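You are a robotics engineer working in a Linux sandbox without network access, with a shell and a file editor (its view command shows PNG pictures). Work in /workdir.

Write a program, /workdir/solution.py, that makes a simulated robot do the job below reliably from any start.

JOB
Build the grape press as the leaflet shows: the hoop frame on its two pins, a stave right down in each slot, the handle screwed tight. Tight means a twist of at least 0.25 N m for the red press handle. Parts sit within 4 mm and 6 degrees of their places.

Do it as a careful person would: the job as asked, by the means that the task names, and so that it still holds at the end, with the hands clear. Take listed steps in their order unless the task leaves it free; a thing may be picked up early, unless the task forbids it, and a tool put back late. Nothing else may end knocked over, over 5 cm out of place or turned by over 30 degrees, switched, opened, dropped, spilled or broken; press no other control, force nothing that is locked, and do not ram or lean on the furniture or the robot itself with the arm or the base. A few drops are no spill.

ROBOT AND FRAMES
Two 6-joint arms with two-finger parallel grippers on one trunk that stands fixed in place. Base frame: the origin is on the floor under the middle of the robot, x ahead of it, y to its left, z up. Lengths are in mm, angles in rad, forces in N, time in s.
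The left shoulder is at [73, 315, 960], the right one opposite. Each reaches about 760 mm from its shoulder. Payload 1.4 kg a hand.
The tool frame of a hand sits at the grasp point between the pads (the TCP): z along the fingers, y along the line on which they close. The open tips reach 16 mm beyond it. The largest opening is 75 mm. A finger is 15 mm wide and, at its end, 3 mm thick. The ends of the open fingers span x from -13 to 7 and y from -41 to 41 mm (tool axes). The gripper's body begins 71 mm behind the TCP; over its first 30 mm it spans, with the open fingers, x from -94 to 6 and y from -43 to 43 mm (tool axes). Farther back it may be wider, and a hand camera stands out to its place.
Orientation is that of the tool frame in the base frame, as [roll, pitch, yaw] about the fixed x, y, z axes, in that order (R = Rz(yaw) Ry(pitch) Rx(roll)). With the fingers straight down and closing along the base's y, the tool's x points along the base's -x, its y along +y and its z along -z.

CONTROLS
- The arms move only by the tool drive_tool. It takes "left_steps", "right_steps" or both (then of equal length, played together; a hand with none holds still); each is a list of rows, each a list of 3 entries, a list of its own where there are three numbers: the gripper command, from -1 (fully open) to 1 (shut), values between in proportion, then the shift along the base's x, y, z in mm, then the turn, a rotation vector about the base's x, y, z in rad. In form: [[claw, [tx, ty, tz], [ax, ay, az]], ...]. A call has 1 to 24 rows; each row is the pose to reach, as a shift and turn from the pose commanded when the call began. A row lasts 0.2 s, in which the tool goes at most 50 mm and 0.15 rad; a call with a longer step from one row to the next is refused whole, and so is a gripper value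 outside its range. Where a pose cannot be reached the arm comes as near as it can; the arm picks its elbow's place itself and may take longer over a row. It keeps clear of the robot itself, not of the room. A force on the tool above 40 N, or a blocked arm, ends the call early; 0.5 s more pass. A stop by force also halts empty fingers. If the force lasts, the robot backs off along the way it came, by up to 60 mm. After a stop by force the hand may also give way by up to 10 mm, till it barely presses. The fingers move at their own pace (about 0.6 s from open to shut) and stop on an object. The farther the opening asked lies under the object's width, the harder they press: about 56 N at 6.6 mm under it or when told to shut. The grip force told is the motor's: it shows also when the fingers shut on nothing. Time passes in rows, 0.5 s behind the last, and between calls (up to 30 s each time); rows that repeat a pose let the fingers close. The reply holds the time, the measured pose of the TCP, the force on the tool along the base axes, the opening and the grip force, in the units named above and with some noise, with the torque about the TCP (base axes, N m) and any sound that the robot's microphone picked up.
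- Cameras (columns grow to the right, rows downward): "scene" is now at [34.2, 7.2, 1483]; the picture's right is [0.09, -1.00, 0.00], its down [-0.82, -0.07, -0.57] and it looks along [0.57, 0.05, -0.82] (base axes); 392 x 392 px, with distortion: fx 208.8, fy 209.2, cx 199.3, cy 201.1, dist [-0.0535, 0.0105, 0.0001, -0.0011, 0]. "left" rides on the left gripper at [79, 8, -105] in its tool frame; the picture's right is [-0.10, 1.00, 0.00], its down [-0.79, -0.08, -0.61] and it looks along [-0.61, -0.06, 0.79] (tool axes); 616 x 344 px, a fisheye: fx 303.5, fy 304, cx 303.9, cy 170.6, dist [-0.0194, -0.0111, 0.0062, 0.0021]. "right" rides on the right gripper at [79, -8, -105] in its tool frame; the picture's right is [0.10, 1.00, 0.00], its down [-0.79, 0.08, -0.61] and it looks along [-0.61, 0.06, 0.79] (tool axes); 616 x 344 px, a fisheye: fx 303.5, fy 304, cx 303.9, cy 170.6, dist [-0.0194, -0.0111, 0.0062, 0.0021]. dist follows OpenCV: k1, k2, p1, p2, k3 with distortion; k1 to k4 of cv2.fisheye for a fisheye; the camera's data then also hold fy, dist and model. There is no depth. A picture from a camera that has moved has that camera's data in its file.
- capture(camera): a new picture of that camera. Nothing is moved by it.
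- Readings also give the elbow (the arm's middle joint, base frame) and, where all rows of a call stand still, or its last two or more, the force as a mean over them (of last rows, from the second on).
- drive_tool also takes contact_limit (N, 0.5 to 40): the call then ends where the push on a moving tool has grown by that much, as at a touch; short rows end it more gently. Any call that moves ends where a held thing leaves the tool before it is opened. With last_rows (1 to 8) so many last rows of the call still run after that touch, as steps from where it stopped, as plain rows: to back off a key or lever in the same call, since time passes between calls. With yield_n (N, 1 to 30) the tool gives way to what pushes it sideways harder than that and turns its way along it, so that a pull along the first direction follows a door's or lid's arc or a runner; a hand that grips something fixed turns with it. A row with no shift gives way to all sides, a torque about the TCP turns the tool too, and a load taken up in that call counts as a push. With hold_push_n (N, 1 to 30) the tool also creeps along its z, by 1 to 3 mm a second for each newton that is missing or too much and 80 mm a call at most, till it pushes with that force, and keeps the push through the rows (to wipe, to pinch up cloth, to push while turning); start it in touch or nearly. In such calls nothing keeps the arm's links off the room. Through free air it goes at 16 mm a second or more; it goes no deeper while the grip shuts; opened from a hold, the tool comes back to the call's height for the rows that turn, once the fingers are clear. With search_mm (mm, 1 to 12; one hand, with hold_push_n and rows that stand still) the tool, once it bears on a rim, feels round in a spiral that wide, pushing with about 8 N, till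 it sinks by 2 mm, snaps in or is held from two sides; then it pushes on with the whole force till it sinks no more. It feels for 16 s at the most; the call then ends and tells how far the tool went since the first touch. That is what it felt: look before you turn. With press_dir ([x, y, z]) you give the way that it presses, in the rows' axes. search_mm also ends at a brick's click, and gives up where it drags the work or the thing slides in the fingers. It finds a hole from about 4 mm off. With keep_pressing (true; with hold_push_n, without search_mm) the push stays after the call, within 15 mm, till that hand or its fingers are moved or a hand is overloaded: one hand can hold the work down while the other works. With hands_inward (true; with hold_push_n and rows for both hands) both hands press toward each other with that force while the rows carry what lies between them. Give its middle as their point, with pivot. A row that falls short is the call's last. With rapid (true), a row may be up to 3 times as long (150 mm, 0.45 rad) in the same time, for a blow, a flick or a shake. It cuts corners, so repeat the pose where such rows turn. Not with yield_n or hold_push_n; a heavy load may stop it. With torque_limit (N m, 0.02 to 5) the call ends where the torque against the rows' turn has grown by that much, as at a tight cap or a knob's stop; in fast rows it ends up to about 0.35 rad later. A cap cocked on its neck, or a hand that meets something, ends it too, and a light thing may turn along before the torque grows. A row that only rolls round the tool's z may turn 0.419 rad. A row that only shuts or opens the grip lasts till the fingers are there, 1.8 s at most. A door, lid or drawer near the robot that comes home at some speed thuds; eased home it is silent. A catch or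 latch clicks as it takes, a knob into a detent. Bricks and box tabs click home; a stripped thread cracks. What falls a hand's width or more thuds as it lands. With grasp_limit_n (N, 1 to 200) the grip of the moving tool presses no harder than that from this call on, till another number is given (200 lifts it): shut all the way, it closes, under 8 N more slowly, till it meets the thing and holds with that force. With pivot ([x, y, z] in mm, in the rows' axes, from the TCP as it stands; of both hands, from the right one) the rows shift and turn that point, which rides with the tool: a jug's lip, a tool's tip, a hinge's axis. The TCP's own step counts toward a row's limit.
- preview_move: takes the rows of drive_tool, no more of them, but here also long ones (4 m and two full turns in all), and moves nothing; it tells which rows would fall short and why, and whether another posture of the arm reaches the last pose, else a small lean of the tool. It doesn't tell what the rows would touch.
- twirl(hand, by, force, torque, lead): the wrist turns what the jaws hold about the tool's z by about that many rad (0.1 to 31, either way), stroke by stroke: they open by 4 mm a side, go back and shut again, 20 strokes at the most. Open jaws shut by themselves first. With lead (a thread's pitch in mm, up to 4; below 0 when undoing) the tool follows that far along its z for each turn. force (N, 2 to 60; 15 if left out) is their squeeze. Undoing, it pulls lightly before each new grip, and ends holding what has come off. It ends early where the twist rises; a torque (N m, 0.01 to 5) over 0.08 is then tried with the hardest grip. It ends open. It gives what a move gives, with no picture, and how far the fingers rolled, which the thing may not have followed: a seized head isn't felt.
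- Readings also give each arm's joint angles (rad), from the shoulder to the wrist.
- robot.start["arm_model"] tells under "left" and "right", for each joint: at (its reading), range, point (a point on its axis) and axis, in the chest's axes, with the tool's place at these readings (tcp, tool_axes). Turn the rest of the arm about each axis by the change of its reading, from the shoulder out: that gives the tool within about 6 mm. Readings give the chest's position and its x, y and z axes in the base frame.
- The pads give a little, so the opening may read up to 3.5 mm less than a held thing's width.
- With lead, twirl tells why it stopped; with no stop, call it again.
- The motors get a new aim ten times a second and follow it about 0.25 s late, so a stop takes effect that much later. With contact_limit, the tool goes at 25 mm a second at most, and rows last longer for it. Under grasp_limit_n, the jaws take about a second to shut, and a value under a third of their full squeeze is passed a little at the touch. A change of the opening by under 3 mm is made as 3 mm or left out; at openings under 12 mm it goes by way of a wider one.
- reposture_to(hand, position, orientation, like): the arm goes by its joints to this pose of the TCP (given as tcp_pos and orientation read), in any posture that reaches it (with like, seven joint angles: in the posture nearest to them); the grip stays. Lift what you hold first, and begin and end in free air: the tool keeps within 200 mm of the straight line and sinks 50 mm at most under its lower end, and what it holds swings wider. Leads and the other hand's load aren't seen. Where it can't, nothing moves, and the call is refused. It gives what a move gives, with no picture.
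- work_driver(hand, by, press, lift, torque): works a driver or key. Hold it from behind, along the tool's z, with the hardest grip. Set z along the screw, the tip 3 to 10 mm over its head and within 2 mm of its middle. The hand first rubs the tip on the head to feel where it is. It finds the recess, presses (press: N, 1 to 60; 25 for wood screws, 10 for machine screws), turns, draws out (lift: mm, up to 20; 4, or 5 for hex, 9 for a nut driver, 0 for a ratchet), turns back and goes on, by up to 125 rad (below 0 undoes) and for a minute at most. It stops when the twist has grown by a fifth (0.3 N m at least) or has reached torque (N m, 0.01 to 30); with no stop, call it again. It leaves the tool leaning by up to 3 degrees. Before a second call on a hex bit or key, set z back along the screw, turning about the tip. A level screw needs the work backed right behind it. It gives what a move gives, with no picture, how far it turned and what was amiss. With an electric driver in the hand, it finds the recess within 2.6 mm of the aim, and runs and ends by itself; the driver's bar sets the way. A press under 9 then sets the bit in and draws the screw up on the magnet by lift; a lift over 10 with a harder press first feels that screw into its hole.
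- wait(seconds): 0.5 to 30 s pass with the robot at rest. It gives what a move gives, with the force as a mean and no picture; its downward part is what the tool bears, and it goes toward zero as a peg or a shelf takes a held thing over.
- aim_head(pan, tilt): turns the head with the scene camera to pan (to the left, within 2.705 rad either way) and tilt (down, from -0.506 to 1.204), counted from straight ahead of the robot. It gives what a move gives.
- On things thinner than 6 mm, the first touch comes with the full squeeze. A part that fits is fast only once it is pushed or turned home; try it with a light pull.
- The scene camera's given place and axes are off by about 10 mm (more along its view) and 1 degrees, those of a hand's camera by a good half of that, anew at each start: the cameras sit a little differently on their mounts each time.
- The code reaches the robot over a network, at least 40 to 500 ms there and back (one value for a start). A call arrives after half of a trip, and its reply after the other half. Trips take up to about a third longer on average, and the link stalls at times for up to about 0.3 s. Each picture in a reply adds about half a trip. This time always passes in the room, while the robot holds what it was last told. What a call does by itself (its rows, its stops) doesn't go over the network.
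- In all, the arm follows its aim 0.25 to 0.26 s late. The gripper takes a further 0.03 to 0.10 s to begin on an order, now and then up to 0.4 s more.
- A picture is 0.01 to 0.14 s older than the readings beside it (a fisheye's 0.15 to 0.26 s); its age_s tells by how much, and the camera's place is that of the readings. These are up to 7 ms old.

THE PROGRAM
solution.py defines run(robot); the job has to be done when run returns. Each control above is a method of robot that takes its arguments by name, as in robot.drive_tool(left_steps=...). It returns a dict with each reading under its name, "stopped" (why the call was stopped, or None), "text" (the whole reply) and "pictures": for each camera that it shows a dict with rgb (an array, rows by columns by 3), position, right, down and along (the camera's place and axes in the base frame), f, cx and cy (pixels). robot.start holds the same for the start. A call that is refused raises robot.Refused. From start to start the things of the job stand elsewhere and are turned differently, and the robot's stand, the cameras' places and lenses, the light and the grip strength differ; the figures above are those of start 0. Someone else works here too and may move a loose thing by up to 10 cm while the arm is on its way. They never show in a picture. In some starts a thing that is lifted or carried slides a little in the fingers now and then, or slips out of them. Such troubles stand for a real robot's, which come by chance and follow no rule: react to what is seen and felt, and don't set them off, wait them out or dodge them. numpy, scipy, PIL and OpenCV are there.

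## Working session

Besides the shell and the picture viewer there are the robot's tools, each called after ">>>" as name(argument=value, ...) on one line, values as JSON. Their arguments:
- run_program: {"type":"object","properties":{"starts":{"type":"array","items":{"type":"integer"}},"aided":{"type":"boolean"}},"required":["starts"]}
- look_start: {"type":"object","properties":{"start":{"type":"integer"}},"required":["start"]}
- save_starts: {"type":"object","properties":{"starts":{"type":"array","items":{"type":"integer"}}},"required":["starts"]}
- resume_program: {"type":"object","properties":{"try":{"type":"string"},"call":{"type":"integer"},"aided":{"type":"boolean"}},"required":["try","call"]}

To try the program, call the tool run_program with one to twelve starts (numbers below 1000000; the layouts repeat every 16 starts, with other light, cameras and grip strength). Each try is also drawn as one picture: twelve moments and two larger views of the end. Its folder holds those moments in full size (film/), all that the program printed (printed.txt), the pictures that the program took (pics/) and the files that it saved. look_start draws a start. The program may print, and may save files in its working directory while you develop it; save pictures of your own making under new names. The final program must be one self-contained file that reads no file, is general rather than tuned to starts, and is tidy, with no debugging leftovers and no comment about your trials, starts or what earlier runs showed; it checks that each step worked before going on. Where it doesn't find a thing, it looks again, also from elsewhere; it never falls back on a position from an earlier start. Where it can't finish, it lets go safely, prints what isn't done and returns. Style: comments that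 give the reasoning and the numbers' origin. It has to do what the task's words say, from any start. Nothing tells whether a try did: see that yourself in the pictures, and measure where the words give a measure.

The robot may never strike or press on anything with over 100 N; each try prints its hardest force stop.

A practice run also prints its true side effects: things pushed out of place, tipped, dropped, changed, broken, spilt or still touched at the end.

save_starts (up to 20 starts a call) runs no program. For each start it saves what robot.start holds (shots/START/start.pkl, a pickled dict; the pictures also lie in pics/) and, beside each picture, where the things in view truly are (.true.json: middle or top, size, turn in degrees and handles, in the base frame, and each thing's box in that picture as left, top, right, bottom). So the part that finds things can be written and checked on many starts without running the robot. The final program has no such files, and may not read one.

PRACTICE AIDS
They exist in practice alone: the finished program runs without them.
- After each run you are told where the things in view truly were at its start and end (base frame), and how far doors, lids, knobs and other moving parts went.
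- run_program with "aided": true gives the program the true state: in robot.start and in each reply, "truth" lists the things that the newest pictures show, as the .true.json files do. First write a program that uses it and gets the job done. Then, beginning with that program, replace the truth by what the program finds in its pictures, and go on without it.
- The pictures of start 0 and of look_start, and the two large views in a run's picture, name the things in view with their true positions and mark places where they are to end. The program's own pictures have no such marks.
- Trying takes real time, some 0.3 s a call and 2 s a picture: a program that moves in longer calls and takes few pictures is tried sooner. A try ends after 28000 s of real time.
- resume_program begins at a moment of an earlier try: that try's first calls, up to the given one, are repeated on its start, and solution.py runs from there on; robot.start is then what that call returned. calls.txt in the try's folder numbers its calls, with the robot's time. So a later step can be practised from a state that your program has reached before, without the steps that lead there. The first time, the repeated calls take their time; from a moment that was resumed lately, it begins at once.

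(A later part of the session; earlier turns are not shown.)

```bash
cd /workdir && cat src/e_world.py
```

```text
# ----------------------------------------------------------------------------------------------
# What is where
# ----------------------------------------------------------------------------------------------

class Filter:
    """One Kalman filter over the errors of everything that is placed. A picture measures one thing against another."""

    def __init__(self):
        self.P, self.slots = np.zeros((0, 0)), {}

    def reset(self, member, covariance):
        """Gives a member a fresh doubt about its place on its parent."""
        if member not in self.slots:
            self.slots[member] = slice(len(self.P), len(self.P) + len(covariance))
            self.P = block_diag(self.P, covariance)
        slot = self.slots[member]
        self.P[slot, :] = self.P[:, slot] = 0.0
        self.P[slot, slot] = covariance

    def widen(self, member, covariance):
        self.P[self.slots[member], self.slots[member]] += covariance

    def own_doubt(self, member):
        return self.P[self.slots[member], self.slots[member]]

    def relative(self, body, other):
        """The steps of the body against the other per unit of each error, and their covariance."""
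        H = np.zeros((6, len(self.P)))
        for sign, member in ((1.0, body), (-1.0, other)):
            while member is not None:
                if member in self.slots:
                    lever = np.eye(6)
                    lever[:3, 3:] = np.cross(np.eye(3), body.at - member.at).T
                    H[:, self.slots[member]] += sign * lever @ member.slopes()
                member = member.parent
        return H, H @ self.P @ H.T + doubt(0.15, 0.15, 0.05, 0.05)

    def absorb(self, H, before, step, after):
        """Takes in a measured step that has narrowed the covariance from before to after."""
        gain = np.linalg.solve(before, H @ self.P).T
        self.P = self.P - gain @ (before - after) @ gain.T
        self.P = (self.P + self.P.T) / 2
        change = gain @ step
        for member, slot in self.slots.items():
            member.correct(change[slot])

    def drift(self, arm, kept):
        """An arm's local error is partly another after it has moved."""
        rest = slice(self.slots[arm].stop - 6, self.slots[arm].stop)
        self.P[rest, :] *= kept
        self.P[:, rest] *= kept
        self.P[rest, rest] += np.diag((1.0 - kept ** 2) * REST_ERROR ** 2)
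        arm.correct(np.r_[np.zeros(len(ERROR_SIZE) - 6), (kept - 1.0) * arm.errors[-6:]])


LOOSE = ('base', 'rack', 'frame', 'board', 'strainer', 'block', 'block', 'block', 'collar', 'handle')  # large ones first
SMALL = ('strainer', 'board', 'block', 'collar', 'handle')
ENOUGH_POINTS = 35  # fewer edge points than this match by chance too often
WOOD_MATCH = 0.6  # where a stave or a block is missing, its neighbours' edges still match up to half of its own


def doubt_in_fingers(part, held, slide, swing, give):
    """The covariance of a part that is held at this pose. It can slide and swing along the pads; across them
    they give a little, though not to a light stave."""
    give *= 0.15 if part.kind == 'stave' else 1.0
    return carried(np.diag([slide, 0.35, slide, give, swing, give]) ** 2, held[:3, 3] - PINCH)


class World:
    """The two arms, their cameras and the parts."""

    def __init__(self, robot):
        self.robot, self.filter, self.bodies, self.eyes, self.teal = robot, Filter(), [], {}, {}
        self.arms = [Arm(robot, side, self.note) for side in ARM_AXIS]
        self.ahead = robot.start['head pan, tilt'][0]  # the head starts out facing the job
        self.tops, self.top_view = {'table': np.zeros((0, 2)), 'teal': np.zeros((0, 2))}, None
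        self.sure, self.ghosts = set(), []  # bodies that a hand's camera has confirmed, and ones it has disproved
        self.unturned = set()  # bodies whose features have yet to tell their yaw
        self.lean = LEANS[0]  # the tilt of the fingers that is preferred
        for arm in self.arms:
            self.filter.reset(arm, np.diag(ERROR_SIZE ** 2))
            # Large as the single errors are, they leave the tool within some millimetres of its reading.
            H, before = self.filter.relative(arm, None)
            self.filter.absorb(H, before, np.zeros(6), np.linalg.inv(np.linalg.inv(before) + np.linalg.inv(doubt(7.0, 7.0, 90, 90))))

    def note(self, reply):
        for arm in self.arms:
            before = arm.q
            arm.read(reply)
            way = np.linalg.norm(arm.q - before)
            if way > 0.003:
                self.filter.drift(arm, 0.9 * np.exp(-way / 0.8))

    def all(self, kind):
        return [body for body in self.bodies if body.kind == kind]

    def one(self, kind):
        return self.all(kind)[0]

    def put(self, body, T, parent, covariance):
        """Notes a body's new place."""
        if body not in self.bodies:
            self.bodies.append(body)
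        body.place(T, parent)
        self.filter.reset(body, covariance)
        self.sure.discard(body)

    def forget(self, body):
        self.bodies = [other for other in self.bodies if not other.rides_on(body)]

    def screens(self):
        return self.bodies + [arm.hand for arm in self.arms]

    def capture(self, arm=None):
        """A picture from an arm's camera, or from the head's."""
        name = arm.side if arm else 'scene'
        reply = self.robot.capture(camera=name)
        view = View(reply['pictures'][name], self.teal.get(name))
        self.teal.setdefault(name, view.teal)
        told = inv(forward(name, arm.q)) @ view.given if arm else view.given
        if name not in self.eyes:
            self.eyes[name] = Placed()
            self.eyes[name].place(arm.T @ told if arm else told, arm)
            self.filter.reset(self.eyes[name], doubt(4.0, 4.0, 0.4, 0.4) if arm else doubt(10.0, 14.0, 0.9, 0.9))
        view.place(self.eyes[name].T, self.eyes[name])
        return view

    def try_fit(self, view, group):
        """The share of a rigid group's edges that can be matched, and what the filter would learn from that."""
        H, before = self.filter.relative(group[0], view)
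        match, after = track(view, group, self.screens(), before)
        step, group[0].step = group[0].step, np.zeros(6)
        return match * (sum(body.seen for body in group) >= 15), (H, before, step, after)

    def loosen(self, body, view):
        """Allows for a mishap: a load that slid or swung between the pads, a thing nudged, an arm off its model."""
        if body.parent is view.parent.parent and body.kind == 'stave':  # the holding hand's camera cannot tell a swing
            self.filter.widen(body, block_diag(16.0 * np.outer(body.local[:3, 2], body.local[:3, 2]), np.zeros((3, 3))))
        elif body.parent in self.arms:
            self.filter.widen(body, doubt_in_fingers(body, body.local, 4.0, 0.14, 0.02))
        else:
            self.filter.widen(body, doubt(3.0, 0.0, 0.0, 1.5) if body.parent is None else doubt(1.0, 3.0, 1.5, 4.0))
            if body.parent is None and view.parent.parent is not None:
                self.filter.widen(view.parent.parent, block_diag(np.zeros((len(ERROR_SIZE) - 6,) * 2), doubt(2.5, 1.5, 0.2, 0.2)))

    def measure(self, view, group):
        """Fits a rigid group and, if enough of its edges match, learns from it. Returns whether they did.
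        A good fit matches 0.55 to 1 of them, a chance one about 0.3."""
        match, lesson = self.try_fit(view, group)
        if match < 0.85 and group[0] in self.filter.slots:
            kept = self.filter.P.copy()
            self.loosen(group[0], view)
            looser = self.try_fit(view, group)
            if looser[0] > max(match, 0.4) + 0.06:
                match, lesson = looser
            else:
                self.filter.P = kept
        group[0].match = match
        if match > 0.4:
            self.filter.absorb(*lesson)
        return match > 0.4

    def group(self, body):
        """The body, and what rides on it at a well-known place."""
        riders = [other for other in self.bodies if other is not body and other.rides_on(body)]
        return [body] + [other for other in riders if np.trace(self.filter.own_doubt(other)[:3, :3]) < 12.0]

    def share_in_sight(self, view, body):
        """The share of its edge points in sight; or that of one of its riders, if more."""
        return max(len(visible_edges(view, part, self.screens())[0]) / len(part.shape.edges_from(apply(inv(part.T), view.at))[0])
                   for part in self.group(body)[:4])

    def look(self, arm, *singles, hanging=0.0):
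        """Takes a picture and learns from all that stands near on the table, then from each of the singles, which
        may hang that far over their places. What has moved is sought round about. Returns the view and what was seen."""
        view, seen = self.capture(arm), []
        if arm and arm.width > OPEN - 1.0:  # open fingers show how the camera sits on its mount
            self.measure(view, [arm.hand])
        near = [body for body in self.standing()
                if (arm is None or np.linalg.norm(body.at - view.at) < 620.0) and self.share_in_sight(view, body) > 0.12]
        missed = []
        for body in sorted(near, key=lambda body: -body.shape.box[1, 0] / np.linalg.norm(body.at - view.at)):
            (seen if self.measure(view, [b for b in self.group(body) if b is body or b not in singles]) else missed).append(body)
        seen += [body for body in missed if self.share_in_sight(view, body) > 0.25 and self.locate(view, body, body.at, 130.0)]
        for body in singles:
            if body.parent is not None:
                self.find_height(view, body, hanging)
                if (self.orient(view, body) if body in self.unturned else self.measure(view, [body])) and body.seen >= ENOUGH_POINTS:
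                    seen.append(body)
            elif body in self.unturned and body in seen and not self.orient(view, body):
                seen.remove(body)
        if arm:
            self.sure.update(body for body in seen if body in singles or (body.match > 0.55 and self.share_in_sight(view, body) > 0.3))
        return view, seen

    def find_height(self, view, body, most):
        """Lifts a body, by up to most, if it fits clearly better there. Upright edges alone would fit at any height."""
        home, lifts, matches = body.T, np.arange(0.0, most, 6.0), []
        for lift in lifts:
            body.place(shifted(home, lift * UP), body.parent)
            matches.append(self.try_fit(view, [body])[0] * (lift == 0.0 or body.seen >= 50))
        better = len(lifts) and max(matches) > max(matches[0] + 0.1, 0.7)
        body.place(shifted(home, lifts[np.argmax(matches)] * UP) if better else home, body.parent)

    def locate(self, view, body, middle, radius):
        """Seeks a body on the table by its colour, checks the likely places by their edges, and takes the best."""
        riders = [other for other in self.bodies if other is not body and other.rides_on(body)]
        screens = [other for other in self.screens() if not other.rides_on(body)]
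        former, best, merit = body.T, None, 0.0
        rough = doubt(9.0, 1.5, 0.4, 7.0)
        shape = SHAPES['full rack'] if body.kind == 'rack' and len(riders) > 8 else body.shape
        for score, T in find(view, shape, screens + self.ghosts * (not view.fisheye), middle, radius, self.table()):
            body.place(T)
            search(view, [body] + riders, screens + [body] + riders, doubt(16.0, 1.5, 0.4, 8.0) if len(body.shape.points) > 200 else rough)
            match = track(view, [body] + riders, screens + [body] + riders, rough / 9.0)[0]
            if match > (0.6 if view.fisheye and body.kind in SMALL else 0.45) and score * match > max(merit, 0.2):
                best, merit = upright(*body.at[:2], TABLE_Z, body.yaw), score * match
        body.place(former)
        if best is None:
            return False
        self.put(body, best, None, doubt(12.0, 0.2, 0.05, 6.0))
        H, before = self.filter.relative(body, view)
        self.filter.absorb(H, before, np.zeros(6), np.linalg.inv(np.linalg.inv(before) + np.linalg.inv(doubt(3.0, 6.0, 90, 90))))
        self.measure(view, [body] + riders)
        if body.kind in ('base', 'frame'):
            self.unturned.add(body)
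        return True

    def orient(self, view, body):
        """Tries a body's features at every yaw. If one stands out, the body is turned to it. Returns whether it was."""
        shape, former, yaws_found, merits = SHAPES[body.kind + ' features'], body.T, [], []
        slight = doubt(0.7, 0.3, 0.1, 0.4 * np.degrees(shape.turns[1]))
        for turn in shape.turns:
            body.place(spun(former, turn), body.parent)
            features = Body('features', shape, body.T)
            # A block is wood on wood, so only its edges tell, and half of them match anyhow.
            contrast = (track(view, [features], self.screens(), slight)[0] ** 3 if body.kind == 'block'
                        else search(view, [features], self.screens(), slight, tries=60))
            if contrast > 0.1:
                fit(view, [features], self.screens(), slight, 2.0)
            yaws_found.append(features.yaw)
            merits.append(contrast * features.match * ramp(features.seen, 0.0, 25.0))
        best = np.argmax(merits)
        others = np.abs(wrap(shape.turns - shape.turns[best], shape.turns[-1] + shape.turns[1])) > 0.3
        if merits[best] < 0.15 + 1.5 * np.max(merits * others):  # in plain sight they give about 0.5, at a wrong yaw under 0.1
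            body.place(former, body.parent)
            return False
        body.place(spun(former, yaws_found[best] - bearing(former[:3, 0])), body.parent)
        self.filter.reset(body, doubt(4.0, 0.2, 0.05, 3.0) if body.parent is None else doubt(0.5, 2.5, 0.7, 3.0))
        self.unturned.discard(body)
        return self.measure(view, self.group(body))

    def survey_view(self):
        """A picture from the head's camera. It adds to two outlines: of all that may be the table top, and of what surely is."""
        view = self.top_view = self.capture()
        for stuff, known in self.tops.items():
            plain = cv2.morphologyEx((view.stuff[stuff] > 0.6).astype(np.uint8), cv2.MORPH_OPEN, np.ones((3, 3)))
            _, labels, sizes, _ = cv2.connectedComponentsWithStats(cv2.dilate(plain, np.ones((2, 2))))
            self.tops[stuff] = hull(np.r_[known, np.argwhere((labels == 1 + np.argmax(sizes[1:, cv2.CC_STAT_AREA])) & (plain > 0))[:, ::-1]])
        return view

    def table(self, surely=False):
        """The table top's outline, by the head camera's place as it is now known."""
        return self.top_view.on_level(self.tops['teal' if surely else 'table'], TABLE_Z)

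    def standing(self):
        return [body for body in self.bodies if body.parent is None]

    def missing(self):
        return list((Counter(LOOSE) - Counter(body.kind for body in self.bodies)).elements())

    def discover(self, view):
        """Seeks all that hasn't been found yet."""
        for kind in self.missing():
            middle = self.one('base').at if self.all('base') else 550.0 * toward(self.ahead)
            body = Body(kind, SHAPES[kind], np.eye(4))
            staves = [Body('stave', SHAPES['stave'], pocket, body) for pocket in POCKETS if kind == 'rack']
            self.bodies += staves
            if self.locate(view, body, middle, 640.0):
                for stave in staves:
                    self.put(stave, stave.T, body, doubt(0.8, 0.3, 1.0, 2.0))
            else:
                self.forget(body)


# ----------------------------------------------------------------------------------------------
# Keeping clear
# ----------------------------------------------------------------------------------------------

def eased(rows):
    """Shares of a way that takes so many rows at full pace. It ends slowly, for the arm trails and would cut corners."""
    return 0.5 - 0.5 * np.cos(np.linspace(0.0, np.pi, int(1.3 * rows) + 3 if rows > 1e-4 else 0)[1:])


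def off_trunk(P):
    """How far points lie from the robot's own plinth and the arms' posts. The sizes are from preview_move, with 10 mm added."""
    x, y, z = P[:, 0], np.abs(P[:, 1]), P[:, 2]
    return np.minimum(np.max([x - 184.0, y - 448.0, z - 859.0], 0), np.maximum(np.hypot(x - 60.0, y - 300.0) - 62.0, z - 993.0))


class Room:
    """What stands in an arm's way at this moment."""
    AMPLE = 25.0  # gaps are told up to this

    def __init__(self, world, arm, ignore=()):
        self.arm = arm
        self.things = [body for body in world.screens() if not any(body.rides_on(other) for other in (arm, *ignore))]
        self.backs = [inv(body.T) for body in self.things]
        self.middles = np.array([body.middle for body in self.things])
        self.radii = np.array([np.linalg.norm(np.ptp(body.shape.box, axis=0)) / 2 for body in self.things])

    def gap(self, T, width, load=None):
        """The least gap around the hand at the pose T, around a load that it holds, and around the forearm."""
        spheres = hand_spheres(round(width))
        if load is not None:
            points = apply(load.local, load.shape.points[::2])
            spheres = np.r_[spheres, np.c_[points, np.zeros(len(points))]]
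        forearm = np.linspace(*links(self.arm.side, joints_for(self.arm.side, T))[:2], 9)
        P, radii = apply(T, spheres[:, :3]), spheres[:, 3]
        return min(self.gap_around(P, radii), np.min(off_trunk(P) - radii), self.gap_around(forearm, np.full(9, 50.0)))

    def gap_around(self, P, radii):
        gap = min(self.AMPLE, np.min(P[:, 2] - radii) - TABLE_Z)
        low, high = (P - radii[:, None]).min(0), (P + radii[:, None]).max(0)
        apart = np.linalg.norm(self.middles - np.clip(self.middles, low, high), axis=1) - self.radii
        for k in np.flatnonzero(apart < gap):
            shape, local = self.things[k].shape, apply(self.backs[k], P)
            near = np.max(np.maximum(shape.box[0] - local, local - shape.box[1]), 1) - radii < gap
            if near.any():
                gap = min(gap, np.min(shape.distance(local[near]) - radii[near]))
        return gap

    def raised(self, q, level):
        """The joints with the tool lifted to the level, and drawn in as far as that needs."""
        T = forward(self.arm.side, q)
        if T[2, 3] >= level:
            return q
        for inward in np.arange(0.0, 200.0, 10.0):
            up = joints_for(self.arm.side, shifted(T, (level - T[2, 3]) * UP - inward * toward(q[0])))
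            if up[2] > LOWEST[2] + 0.05:
                break
        return np.clip(up, LOWEST, HIGHEST)

    def route(self, goal, width, pace=35.0):
        """A clear path to the goal's joints: up, across by the joints at the lowest level that is free, and down."""
        arm = self.arm
        ends = [arm.pose_at(q) for q in (arm.aim, goal)]
        tight = [min(0.6 * gap, gap) - 1.5 for gap in (self.gap(T, width, arm.load) for T in ends)]
        low = [forward(arm.side, q)[2, 3] for q in (arm.aim, goal)]
        for margin, level in itertools.product((1.0, 0.4), TABLE_Z + np.array([0.0, 100.0, 150.0, 200.0, 240.0, 280.0, 320.0, 360.0])):
            start, end = self.raised(arm.aim, level), self.raised(goal, level)
            far = np.linalg.norm(step_between(forward(arm.side, start), forward(arm.side, end))[:3])
            path = ([self.raised(arm.aim, z) for z in low[0] + (level - low[0]) * eased((level - low[0]) / pace)]
                    + [start + (end - start) * share for share in eased(max(far / pace, np.abs(end - start).max() / 0.11))]
                    + [self.raised(goal, z) for z in level + (low[1] - level) * eased((level - low[1]) / pace)])
            between = [(a + b) / 2 for a, b in zip(path, path[1:])]
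            for T in map(arm.pose_at, path[::-1] + between):
                # Near the ends, and straight over them, the gap may be somewhat smaller than it is there.
                away = [np.linalg.norm((T[:3, 3] - end[:3, 3]) * [0.2, 0.2, 0.01]) for end in ends]
                if self.gap(T, width, arm.load) < min(margin * 18.0, *np.add(tight, away) - 3.0 * (1.0 - margin)):
                    break
            else:
                return path
        raise Setback(f'no clear way for the {arm.side} arm')
```

```bash
cd /workdir && sed -n 1,260p src/g_hands.py
```

```text
# ----------------------------------------------------------------------------------------------
# Handling the parts
# ----------------------------------------------------------------------------------------------

class Hands:
    """Moving about, looking, taking and putting. One arm works at a time; the other waits aside."""

    def __init__(self, robot):
        self.world = World(robot)
        self.arms, self.parked, self.grip = self.world.arms, set(), None
        self.back = np.inf  # how far ahead the base stood at first: the leaflet stands behind that
        self.vacated = np.zeros(3)  # where the last part was taken from

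    def nearest_arm(self, point):
        return min(self.arms, key=lambda arm: arm.distance(point))

    def other(self, arm):
        return self.arms[1 - self.arms.index(arm)]

    def park(self, arm):
        """Folds the arm to its own side, out of the head camera's view of the job."""
        if arm not in self.parked:
            arm.resync()
            side = np.sign(arm.axis[1])
            azimuth = side * max(1.25, 1.3 + side * self.world.ahead)
            goal = joints_for(arm.side, pose(tool_axes(azimuth, 0.0), arm.axis + 230.0 * toward(azimuth) + 1020.0 * UP))
            arm.follow(Room(self.world, arm).route(goal, arm.width, pace=45.0))
            self.parked.add(arm)

    def travel(self, arm, T, opening=None, alone=True):
        if alone:
            self.park(self.other(arm))
        self.parked.discard(arm)
        arm.resync()
        path = Room(self.world, arm).route(arm.solve(T), max(arm.width, opening or 0.0))
        if opening is not None:
            arm.aim_grip(opening)
        arm.settle(T, path, rounds=1)

    def viewpoints(self, arm, target, distances, tilts=(-0.25, 0.0, 0.2, 0.4, 0.55)):
        """Poses, the best first, from which the arm's camera sees the target between or under the fingers."""
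        room, options = Room(self.world, arm, ignore=[idle for idle in self.arms if idle.load is None]), []
        for far, swing, tilt in itertools.product(distances, (0.0, -0.4, 0.4, -0.8, 0.8, -1.4, 1.4), tilts):
            R = tool_axes(bearing(target - arm.axis) + swing, tilt)
            T = pose(R, target - R @ (CAMERA + far * unit([-0.4, 0.0, 0.9])))
            cost = awkwardness(arm, [T]) + 0.3 * tilt + 0.4 * (tilt < 0.0) + 0.004 * abs(far - distances[0])
            if (cost < np.inf and arm.distance(T[:3, 3]) > 200.0 and T[:3, 3] @ toward(self.world.ahead) < self.back + 100.0
                    and room.gap(T, OPEN) >= room.AMPLE):
                options.append((cost, swing, T))
        options.sort(key=lambda option: option[0])
        swings = [swing for _, swing, _ in options]
        return [T for k, (_, swing, T) in enumerate(options) if swing not in swings[:k]]

    def inspect(self, arm, target, distances=(330.0, 280.0, 400.0)):
        """Goes to one viewpoint after the other, for as long as the caller wants more."""
        for T in self.viewpoints(arm, target, distances):
            self.travel(arm, T, OPEN)
            yield T

    def see(self, arm, part, hanging=0.0):
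        """Measures a part from where the arm is, or else from elsewhere."""
        T, covariance = part.local.copy(), self.world.filter.own_doubt(part).copy()
        elsewhere = (looker for looker in (arm, self.other(arm)) for _ in self.inspect(looker, part.middle, (260.0, 330.0)))
        for looker in itertools.chain([arm], itertools.islice(elsewhere, 3)):
            seen = self.world.look(looker, part, hanging=hanging)[1]
            if part in seen and (part.parent is None or part.parent in seen) and (part.match > WOOD_MATCH or part.kind not in ('stave', 'block')):
                return
            if part.parent is not None:
                self.world.put(part, part.parent.T @ T, part.parent, covariance)
        if part.kind == 'stave':
            self.world.forget(part)
        raise Setback(f'the {part.kind} is not to be seen where it should be')

    def expect(self, part, place, turn=0.0):
        """Notes a part as lying in its place, with the doubt of one that has just been let go."""
        self.world.put(part, spun(pose_of(place), turn), place.parent, doubt(1.0, 0.0, 0.0, 3.0) if place.parent is None else doubt(0.6, 2.0, 1.0, 3.0))

    def placed(self, kind, place):
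        """The part that is in the place, or None."""
        apart = {part: np.abs(part.local[:3, 3] - place.local[:3, 3]) for part in self.world.all(kind) if part.parent is place.parent}
        return next((part for part, d in apart.items() if max(d[:2]) < 15.0 and (kind != 'block' or d[2] < 9.0)), None)

    def sight(self, arm, part):
        """Looks at a part that is about to be touched. Returns how far it is from where it was thought to be."""
        was = apply(inv(arm.T) @ part.T, part.shape.box)
        self.world.filter.widen(part, doubt(1.0, 0.0, 0.0, 1.0))
        seen = self.world.look(arm, part)[1]
        if part in seen or (part.parent in seen and part.seen < ENOUGH_POINTS):
            return np.linalg.norm(apply(inv(arm.T) @ part.T, part.shape.box) - was, axis=1).max()
        self.world.sure.discard(part)
        self.see(arm, part)
        return np.inf

    def take(self, part, place):
        """Takes the part with a grip that suits its place, and lifts it. Returns the Grip, or None if none suits."""
        world = self.world
        for _ in range(4):
            grip = choose_grip(world, self.arms, part, place)
            if grip is None:
                return None
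            arm = grip.arm

            def tool(lift):
                return shifted(spun(part.T, grip.turn) @ grip.G, lift * UP)

            self.travel(arm, tool(55.0), grip.hold.opening)
            if self.sight(arm, part) > 25.0:
                continue
            over = part.shape.box[1, 2] - grip.hold.tips + 9.0
            arm.settle(tool(over), arm.line(tool(over), 15.0), rounds=1)
            if self.sight(arm, part) < 10.0:
                break
        else:
            raise Setback(f'the {part.kind} does not stay put')
        arm.settle(tool(over))
        if arm.slide(-over * UP, 9.0, insist=2.0)[2] < -6.0:
            arm.slide(over * UP)
            raise Setback(f'the fingers came down on the {part.kind}')
        arm.open_to(0.0)
        if not -5.0 < arm.width - grip.hold.width < 3.0:
            arm.open_to(grip.hold.opening)
            arm.slide(over * UP)
            raise Setback(f'the fingers missed the {part.kind}')
        # The pads centre and square the part; along them it stays as it stood.
        slip = step_between(np.eye(4), inv(arm.T) @ spun(part.T, grip.turn) @ grip.G) * [1, 0, 1, 0, 1, 0]
        held = moved(np.eye(4), slip) @ inv(grip.G)
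        # A part that is taken out of the press again must come all the way up.
        lift = 55.0 if part.parent is not place.parent or part.parent is None else max(pose_of(place)[2, 3] + place.entry - part.at[2], 20.0)
        arm.load, self.grip, self.vacated = part, grip, part.at
        world.put(part, arm.T @ held, arm, doubt_in_fingers(part, held, 1.0, 0.025, 0.01))
        arm.slide(lift * UP)
        self.check_load(arm)
        return grip

    def check_load(self, arm):
        """Looks, and measures how the load sits in the fingers. Returns what was seen."""
        part = arm.load
        seen = self.world.look(arm, part)[1]
        if part not in seen:
            raise Setback(f'the {part.kind} is not in the fingers as it was')
        return seen

    @staticmethod
    def tool_over(grip, place, lift):
        return shifted(spun(pose_of(place), grip.place_turn), lift * UP) @ inv(grip.arm.load.local)

    def post_watcher(self, arm):
        """Has the other arm look from the side at the foot of the arm's load. Returns it, or None if it has no such view."""
        watcher, foot, options = self.other(arm), arm.load.at, []
        for T in self.viewpoints(watcher, foot, (390.0, 450.0, 520.0), (0.4, 0.55, 0.7, 0.85)):
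            way = bearing(foot - apply(T, CAMERA))
            if np.sign(arm.axis[1]) * wrap(way - bearing(foot - arm.axis)) > 0.6:  # on its own side of the forearm
                # It sees best what goes across its view, and a load swings across the line on which the fingers close.
                options.append((0.15 * len(options) - abs(toward(way) @ arm.T[:3, 1]), T))
        for _, T in sorted(options, key=lambda option: option[0]):
            with contextlib.suppress(Setback):
                self.travel(watcher, T, OPEN, alone=False)
                return watcher
        return None

    def bring_over(self, grip, place, watcher, offset=(0.0, 0.0, 0.0)):
        """Holds the load truly over its place, but for the offset."""
        arm = grip.arm
        for _ in range(3):
            self.check_load(arm)
            if watcher is not None:
                self.world.look(watcher, arm.load)
            T = shifted(self.tool_over(grip, place, place.entry), offset)
            far = np.linalg.norm(step_between(arm.T, T) * [1, 1, 1, 100, 100, 100])
            if far > 40.0:
                self.travel(arm, T, alone=False)
            else:
                arm.settle(T, arm.line(T, 12.0) if far > 8.0 else ())
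            if far < 4.0:
                break

    def enter(self, grip, place, depth):
        """Carries the load over and lowers it by the depth. Where it meets a rim or glances off, it comes up and is
        aimed anew, with the other arm watching. Returns that arm, if it does."""
        arm, part, watcher = grip.arm, grip.arm.load, None
        stave = part.kind == 'stave'
        # Beyond a lean of 28 degrees, a hand's camera sees neither a tall load's foot nor what is under it.
        blind = part.kind in ('stave', 'frame') and place.parent is not None and -grip.G[2, 2] < np.cos(np.radians(28))
        self.travel(arm, self.tool_over(grip, place, place.entry))
        # The looks are good to about 1 mm, which is also a slot's play; later tries feel round the aim.
        for tries, (x, y) in enumerate([(0, 0), (0, 0), (0, -1.5), (0, 1.5), (-1.5, 0), (1.5, 0), (0, -3), (0, 3)]):
            if watcher is None and (tries or blind):
                watcher = self.post_watcher(arm)
            self.bring_over(grip, place, watcher, pose_of(place)[:3, :3] @ [x, y, 0.0])
            short = arm.slide(-depth * UP, 6.0, insist=1.0)
            if stave:  # turned by 3 degrees, it jams in the slot's mouth
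                short = arm.wiggle(part.at)
            astray = stave and np.hypot(*short[:2]) > 3.5
            if stave and watcher is not None and part in self.world.look(watcher, part)[1]:
                astray = np.hypot(*(part.at - pose_of(place)[:3, 3])[:2]) > 6.0  # beside the hoop, it is 13 mm off
            if short[2] > -8.0 and not astray:
                return watcher
            arm.slide(depth * UP)
        raise Setback(f'the {part.kind} does not go in')

    def find_pins(self, grip, place, watcher):
        """Gets the frame onto its pins. Held from one side, it may bind on them, and then sinks when it is wiggled or
        let go. Where it stays higher than that, it comes up, is aimed anew and turned a little."""
        arm = grip.arm
        for turn, binding in ((0.0, 9.0), (0.04, 13.0), (-0.04, 13.0), (0.0, 13.0), (0.0, 16.0)):
            if arm.wiggle(place.parent.at)[2] > -binding:
                return
            arm.slide(40.0 * UP)
            self.bring_over(grip._replace(place_turn=grip.place_turn + turn), place._replace(entry=40.0), watcher)
            arm.slide(-40.0 * UP, 6.0, insist=1.0)
        raise Setback('the frame does not go on its pins')

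    def put(self, grip, place):
        """Lowers the load into its place as far as the hand has room, and lets go."""
        arm = grip.arm
        watcher = self.enter(grip, place, 26.0)
        room, release = Room(self.world, arm), place.slack
        for lift in np.arange(place.slack, -0.1, -2.0):
            poses = [self.tool_over(grip, place, lift - down) for down in (0.0, 4.0)]
            if awkwardness(arm, poses) == np.inf or min(room.gap(T, grip.hold.opening) for T in poses) < 2.5:
                break
            release = lift
        with contextlib.suppress(Setback):  # the load is guided by now, and what becomes of it will be seen
            arm.slide((release + 26.0 - place.entry) * UP, 10.0, insist=2.0)
        if arm.load.kind == 'frame' and place.parent is not None:
            self.find_pins(grip, place, watcher)
        self.let_go(grip, place)

    def let_go(self, grip, place):
        arm, part = grip.arm, grip.arm.load
        clear = self.tool_over(grip, place, max(place.entry, 45.0))[2, 3]
        arm.load = None
        self.expect(part, place, grip.place_turn)
        arm.follow([arm.aim])
        arm.open_to(min(grip.hold.opening, grip.hold.width + place.play))
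        arm.rise(clear - arm.pose_at(arm.aim)[2, 3])
        self.see(arm, part, hanging=place.entry - 10.0)

    def touch(self, part, options, width, ignore=()):
        """Puts the fingertips on the part in the best of the options, which a function gives by what is known
        then (see choose_touch). Returns the arm and its shift; or None if there is no way."""
        for _ in range(4):
            chosen, planned = choose_touch(self.world, options(), width, ignore), part.T
            if chosen is None:
                return None
            arm, T, shift = chosen
            self.travel(arm, shifted(T, 45.0 * UP), width)
            if self.sight(arm, part) < 20.0:
                T = shifted(T, apply(part.T @ inv(planned), T[:3, 3]) - T[:3, 3] + 45.0 * UP)
                arm.settle(T, rounds=2)
                arm.slide(-45.0 * UP, 10.0, insist=2.0)
                return arm, shift
        raise Setback(f'the {part.kind} does not stay put')

    def lift_off(self, arm, part, gone, turn_doubt):
        """Lifts the fingertips from a part that they have drawn about that far, and looks where it has got to."""
        self.world.put(part, shifted(part.T, gone * [1, 1, 0]), None, doubt(12.0, 0.0, 0.0, turn_doubt))
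        arm.rise(55.0)
```

```bash
cd /workdir && sed -n 261,480p src/g_hands.py
```

```text
        self.see(arm, part)


class Mover(Hands):
    """Finding things, and getting them within reach."""

    def __init__(self, robot):
        super().__init__(robot)
        self.top = None  # the outline within which things may be put

    def free_places(self, part, shunned=()):
        """Rows of x, y and yaw at which the part can lie on the table, clear of other things and the shunned outlines."""
        grid, rows = np.mgrid[-200.0:800.0:15.0, -900.0:900.0:15.0].reshape(2, -1).T, []
        own = np.linalg.norm(grid - (part.at if part.parent is None else self.vacated)[:2], axis=1) < 16.0
        grid = grid[(depth_in(self.top, grid) > 20.0) & (own | (grid @ toward(self.world.ahead)[:2] < self.back))]
        for yaw in yaws(20, 180) if ALIKE[part.kind] is BOTH_WAYS else (0.0,):
            outline = turned(hull(np.concatenate(part.shape.corners)), yaw)
            spots = grid[depth_in(self.top, grid[:, None] + outline).min(1) > 8.0]
            for taken in [*shunned] + [other.footprint() for other in self.world.standing() if other is not part]:
                spots = spots[depth_in(taken[:, None] - outline, spots) < -15.0]
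            rows.append(np.c_[spots, np.full(len(spots), yaw)])
        return np.concatenate(rows)

    def spare_places(self, part, arms, shunned=()):
        """Some unlike places, the handiest for the arms first, at which to leave the part for a while."""
        if part.kind == 'stave':
            free = [place for place in pockets(self.world.one('rack')) if self.placed('stave', place) is None]
            return sorted(free, key=lambda place: max(arm.distance(pose_of(place)[:3, 3]) for arm in arms))
        rows, chosen = self.free_places(part, shunned), []
        # An arm works best at about 430 mm from its axis, with the fingers heading away from that.
        headings = rows[:, 2] - bearing((rows[:, :2] - arms[0].axis[:2]).T) + np.array([[hold.heading] for hold in HOLDS[part.kind]])
        off = (np.max([np.abs(arm.distance(rows) - 430.0) for arm in arms], 0)
               + 100.0 * np.abs(wrap(headings, np.pi)).min(0) * (ALIKE[part.kind] is BOTH_WAYS))
        for x, y, yaw in rows[np.argsort(off)]:
            if len(chosen) < 30 and all(np.hypot(x - a, y - b) + 60.0 * abs(wrap(yaw - c, np.pi)) > 40.0 for a, b, c in chosen):
                chosen.append((x, y, yaw))
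        return [Place(None, upright(x, y, TABLE_Z, yaw), 30.0, 0.0, ALIKE[part.kind]) for x, y, yaw in chosen]

    def set_aside(self, part, place, shunned=()):
        """Lays the part where it can be taken anew for the place. Returns whether there was such a spot."""
        world, goal = self.world, part.T if place is None else pose_of(place)
        takers = sorted((arm for arm in self.arms if choose_grip(world, [arm], part, None)), key=lambda arm: arm.distance(goal[:3, 3]))
        for giver in sorted(self.arms, key=lambda arm: arm.distance(goal[:3, 3])) if takers else ():
            for between in self.spare_places(part, [giver, takers[0]], shunned):
                grip = self.take(part, between) if choose_grip(world, [giver], part, place, where=pose_of(between)) else None
                if grip is not None:
                    self.put(grip, between)
                    return True
        return False

    def drag(self, part):
        """Draws a small part nearer with shut fingers. Returns whether there was a way."""
        def options():
            outward = bearing(part.at - self.nearest_arm(part.at).axis)
            shifts = np.array([-far * toward(outward + swing) for far in (75.0, 50.0) for swing in np.arange(-1.2, 1.3, 0.3)])
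            # Other small parts in the way are just nudged along.
            costs = shifts @ toward(outward) / 60.0 + sum(np.where(hit, 1.5 if other.kind in SMALL else np.inf, 0.0)
                                                          for other, hit in in_the_way(self.world, part, shifts).items())
            return [(costs[k] + cost, T, shifts[k]) for k in np.argsort(costs)[:8] if costs[k] < np.inf
                    for cost, T in drag_poses(part, outward, shifts[k])]

        touched = self.touch(part, options, 0.0, ignore=[part]) if part.kind in SMALL else None
        if touched is None:
            return False
        arm, shift = touched
        start, began = arm.pose_at(arm.aim), arm.at
        # The tips press down with 4 N, and lead by the 2 N at which such a part then slides.
        press, pull = (wrench_of(force, start[:3, :3] @ TIPS) for force in (-4.0 * UP, 2.2 * unit(shift)))
        with contextlib.suppress(Setback):  # if the part sticks, what has been gained is kept
            arm.follow([arm.aim] * 3, press, hold=0)
            arm.follow([arm.aim, *arm.line(shifted(start, shift), 8.0)], press + pull)
        arm.follow([arm.solve(shifted(start, (arm.at - began) * [1, 1, 0]))], hold=0)
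        self.lift_off(arm, part, arm.at - began, 25.0)
        return True

    def pull(self, base, goal):
        """Pinches a wall on that side of the base, and slides the base to the goal. Returns whether there was a way."""
        def options():
            shift = (goal - base.at) * [1, 1, 0]
            # Held off its line of travel, the base would swing round.
            offs = [abs(wrap(np.arctan2(hold.y, hold.x) + base.yaw - bearing(shift))) for hold in WALLS]
            # Pads that sit askew on the wall creep off it, so they are trusted for a short way only.
            short = shift * min(1.0, 50.0 / np.linalg.norm(shift))
            return [(1.5 * off + 0.3 * tilt + 2.0 * abs(sideways), base.T @ tool_on(hold, tilt, sideways), short if sideways else shift)
                    for hold, off in zip(WALLS, offs) if off < 0.5 for tilt in TILTS[:7] for sideways in (0.0, -0.15, 0.15, -0.3, 0.3)]

        touched = self.touch(base, options, 19.0)
        if touched is None:
            return False
        arm, shift = touched
        way, began, rest = unit(shift), arm.at, np.inf
        arm.open_to(0.0)
        with contextlib.suppress(Setback):  # if the base sticks, what has been gained is kept
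            while 1.0 < arm.width < 12.0:
                # The base slides at about 17 N, which stretch the arm by 6 mm. Asked for 26 N, the tool creeps 4 mm a row.
                before, rest = rest, (began + shift - arm.at) @ way + 6.0
                if not 6.0 < rest < before - 2.0:
                    break
                if before == np.inf:
                    arm.follow([arm.aim] * 3, wrench_of(10.0 * way - 2.0 * UP), hold=0)
                arm.drive(np.zeros((int(np.clip(rest / 4.0, 3, 14)), 6)), hold_push_n=26.0, press_dir=way.tolist())
        arm.resync()
        gone = arm.at - began
        arm.open_to(19.0)
        self.world.unturned.add(base)
        self.lift_off(arm, base, gone, 8.0)
        return True

    def fetch(self, parts, place):
        """Takes one of the parts with a grip that suits the place. If there is none, one of them is first laid elsewhere."""
        # Beyond 680 mm the arm is nearly straight, and too unsure to grip.
        for _ in range(3):
            if self.nearest_arm(parts[0].at).distance(parts[0].at) < 680.0 or not self.drag(parts[0]):
                break
        for _ in range(7):
            for part in parts:
                grip = self.take(part, place)
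                if grip is not None:
                    return grip
            if not (any(self.set_aside(part, place) for part in parts)
                    or any(self.drag(part) for part in parts if not choose_grip(self.world, self.arms, part, None))):
                break
        raise Setback(f'no grip gets a {parts[0].kind} to its place')

    def search(self):
        """Goes on looking till every part has been found, and has been confirmed from near."""
        world, world.ghosts = self.world, []
        lookouts = [(arm, arm.axis + far * toward(world.ahead + swing) + TABLE_Z * UP)
                    for arm in self.arms for far in (290.0, 520.0) for swing in (0.0, -0.6, 0.6, -1.2, 1.2)]
        for _ in range(30):
            body = next((body for body in world.standing() if body not in world.sure), None)
            # The small parts are laid out together, so what is missing is likely near the others.
            near = np.mean([other.at for other in world.bodies if other.kind in SMALL] or [np.zeros(3)], 0)
            lookouts.sort(key=lambda lookout: np.linalg.norm(lookout[1] - near) + 1e4 * (depth_in(world.table(), lookout[1]) < -80.0))
            if body is not None:
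                self.confirm(body)
            elif world.missing() and lookouts:
                arm, target = lookouts.pop(0)
                for _ in itertools.islice(self.inspect(arm, target, (400.0, 330.0, 470.0)), 1):
                    world.discover(world.look(arm)[0])
                    world.discover(world.survey_view())  # the arm no longer hides from the head what it did
            else:
                break
        if world.missing():
            raise Setback(f'not to be found: {", ".join(world.missing())}')

    def seek_staves(self, places):
        """Looks whether staves that have been lost stand in some of the places."""
        world, holder = self.world, places[0].parent
        arm = self.nearest_arm(holder.at)
        viewpoints = itertools.islice(self.inspect(arm, holder.at + 80.0 * UP), 4)
        while len(world.all('stave')) < len(POCKETS) and next(viewpoints, None) is not None:
            view = world.look(arm)[0]
            for place in places:
                if self.placed('stave', place) is None:
                    stave = Body('stave', SHAPES['stave'], np.eye(4))
                    self.expect(stave, place)
                    if world.try_fit(view, [stave])[0] < WOOD_MATCH + 0.05 or stave.seen < 50:
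                        world.forget(stave)

    def confirm(self, body):
        """Looks at a body from near, and forgets it if it isn't there."""
        world, seen = self.world, []
        for arm in sorted(self.arms, key=lambda arm: arm.distance(body.at)):
            for _ in itertools.islice(self.inspect(arm, body.middle, (330.0, 400.0, 470.0)), 2):
                view, found = world.look(arm)
                world.discover(view)
                seen.append(body in found)
                if body in world.sure:
                    return
        if any(seen) or not seen or any(rider in world.sure for rider in world.group(body)):
            world.sure.add(body)
        else:
            world.forget(body)
            world.ghosts.append(body)

    def put_back(self, arm):
        """Puts the load in a spare place."""
        part, room = arm.load, Room(self.world, arm, ignore=self.arms)
        for place in self.spare_places(part, [arm]):
            cost, turn = best_turn(room, pose_of(place), place.turns, inv(part.local), (0.0, place.entry), self.grip.hold.opening)
            if cost < np.inf:
                return self.put(self.grip._replace(place_turn=turn), place)

    def set_down(self, arm):
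        """The last resort: lowers the load, however it sits in the fingers, till it bears on a free spot of the table."""
        part, spots = arm.load, self.free_places(arm.load)
        off = np.abs(arm.distance(spots) - 430.0) + 0.3 * np.linalg.norm(spots[:, :2] - part.at[:2], axis=1)
        x, y, _ = spots[np.argmin(off + 500.0 * np.abs(wrap(spots[:, 2] - part.yaw, np.pi)))]
        self.travel(arm, shifted(arm.T, [x, y, TABLE_Z + 50.0] - part.at))
        arm.slide(-52.0 * UP, 6.0)
        arm.load = None
        self.world.put(part, upright(x, y, TABLE_Z, part.yaw), None, doubt(3.0, 0.0, 0.0, 5.0))
        arm.open_to(self.grip.hold.opening)
        arm.rise(60.0)

    def lift_clear(self, arm):
        part = arm.load
        if part is not None and arm.width < 4.0:  # it has slipped out
            self.world.forget(part)
            arm.load = part = None
        if part is None and arm.claw == 1.0 and arm.width > 4.0:
            arm.open_to(arm.width + 12.0)
        lowest = arm.at[2] - 16.0 if part is None else apply(part.T, part.shape.points)[:, 2].min()
        arm.rise(np.clip(TABLE_Z + SPINDLE_TOP + 10.0 - lowest, 0.0, 45.0 if part is None else 160.0))

    def free_hand(self, arm):
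        """After a setback: lifts the hand clear, and puts down what it still holds."""
        self.lift_clear(arm)
        for put_down in (self.put_back, self.set_down):
            try:
                if arm.load is not None:
                    put_down(arm)
            except Setback:
                self.lift_clear(arm)
        if arm.load is not None:
            raise Setback(f'there is no place for the {arm.load.kind} in the {arm.side} hand')
```

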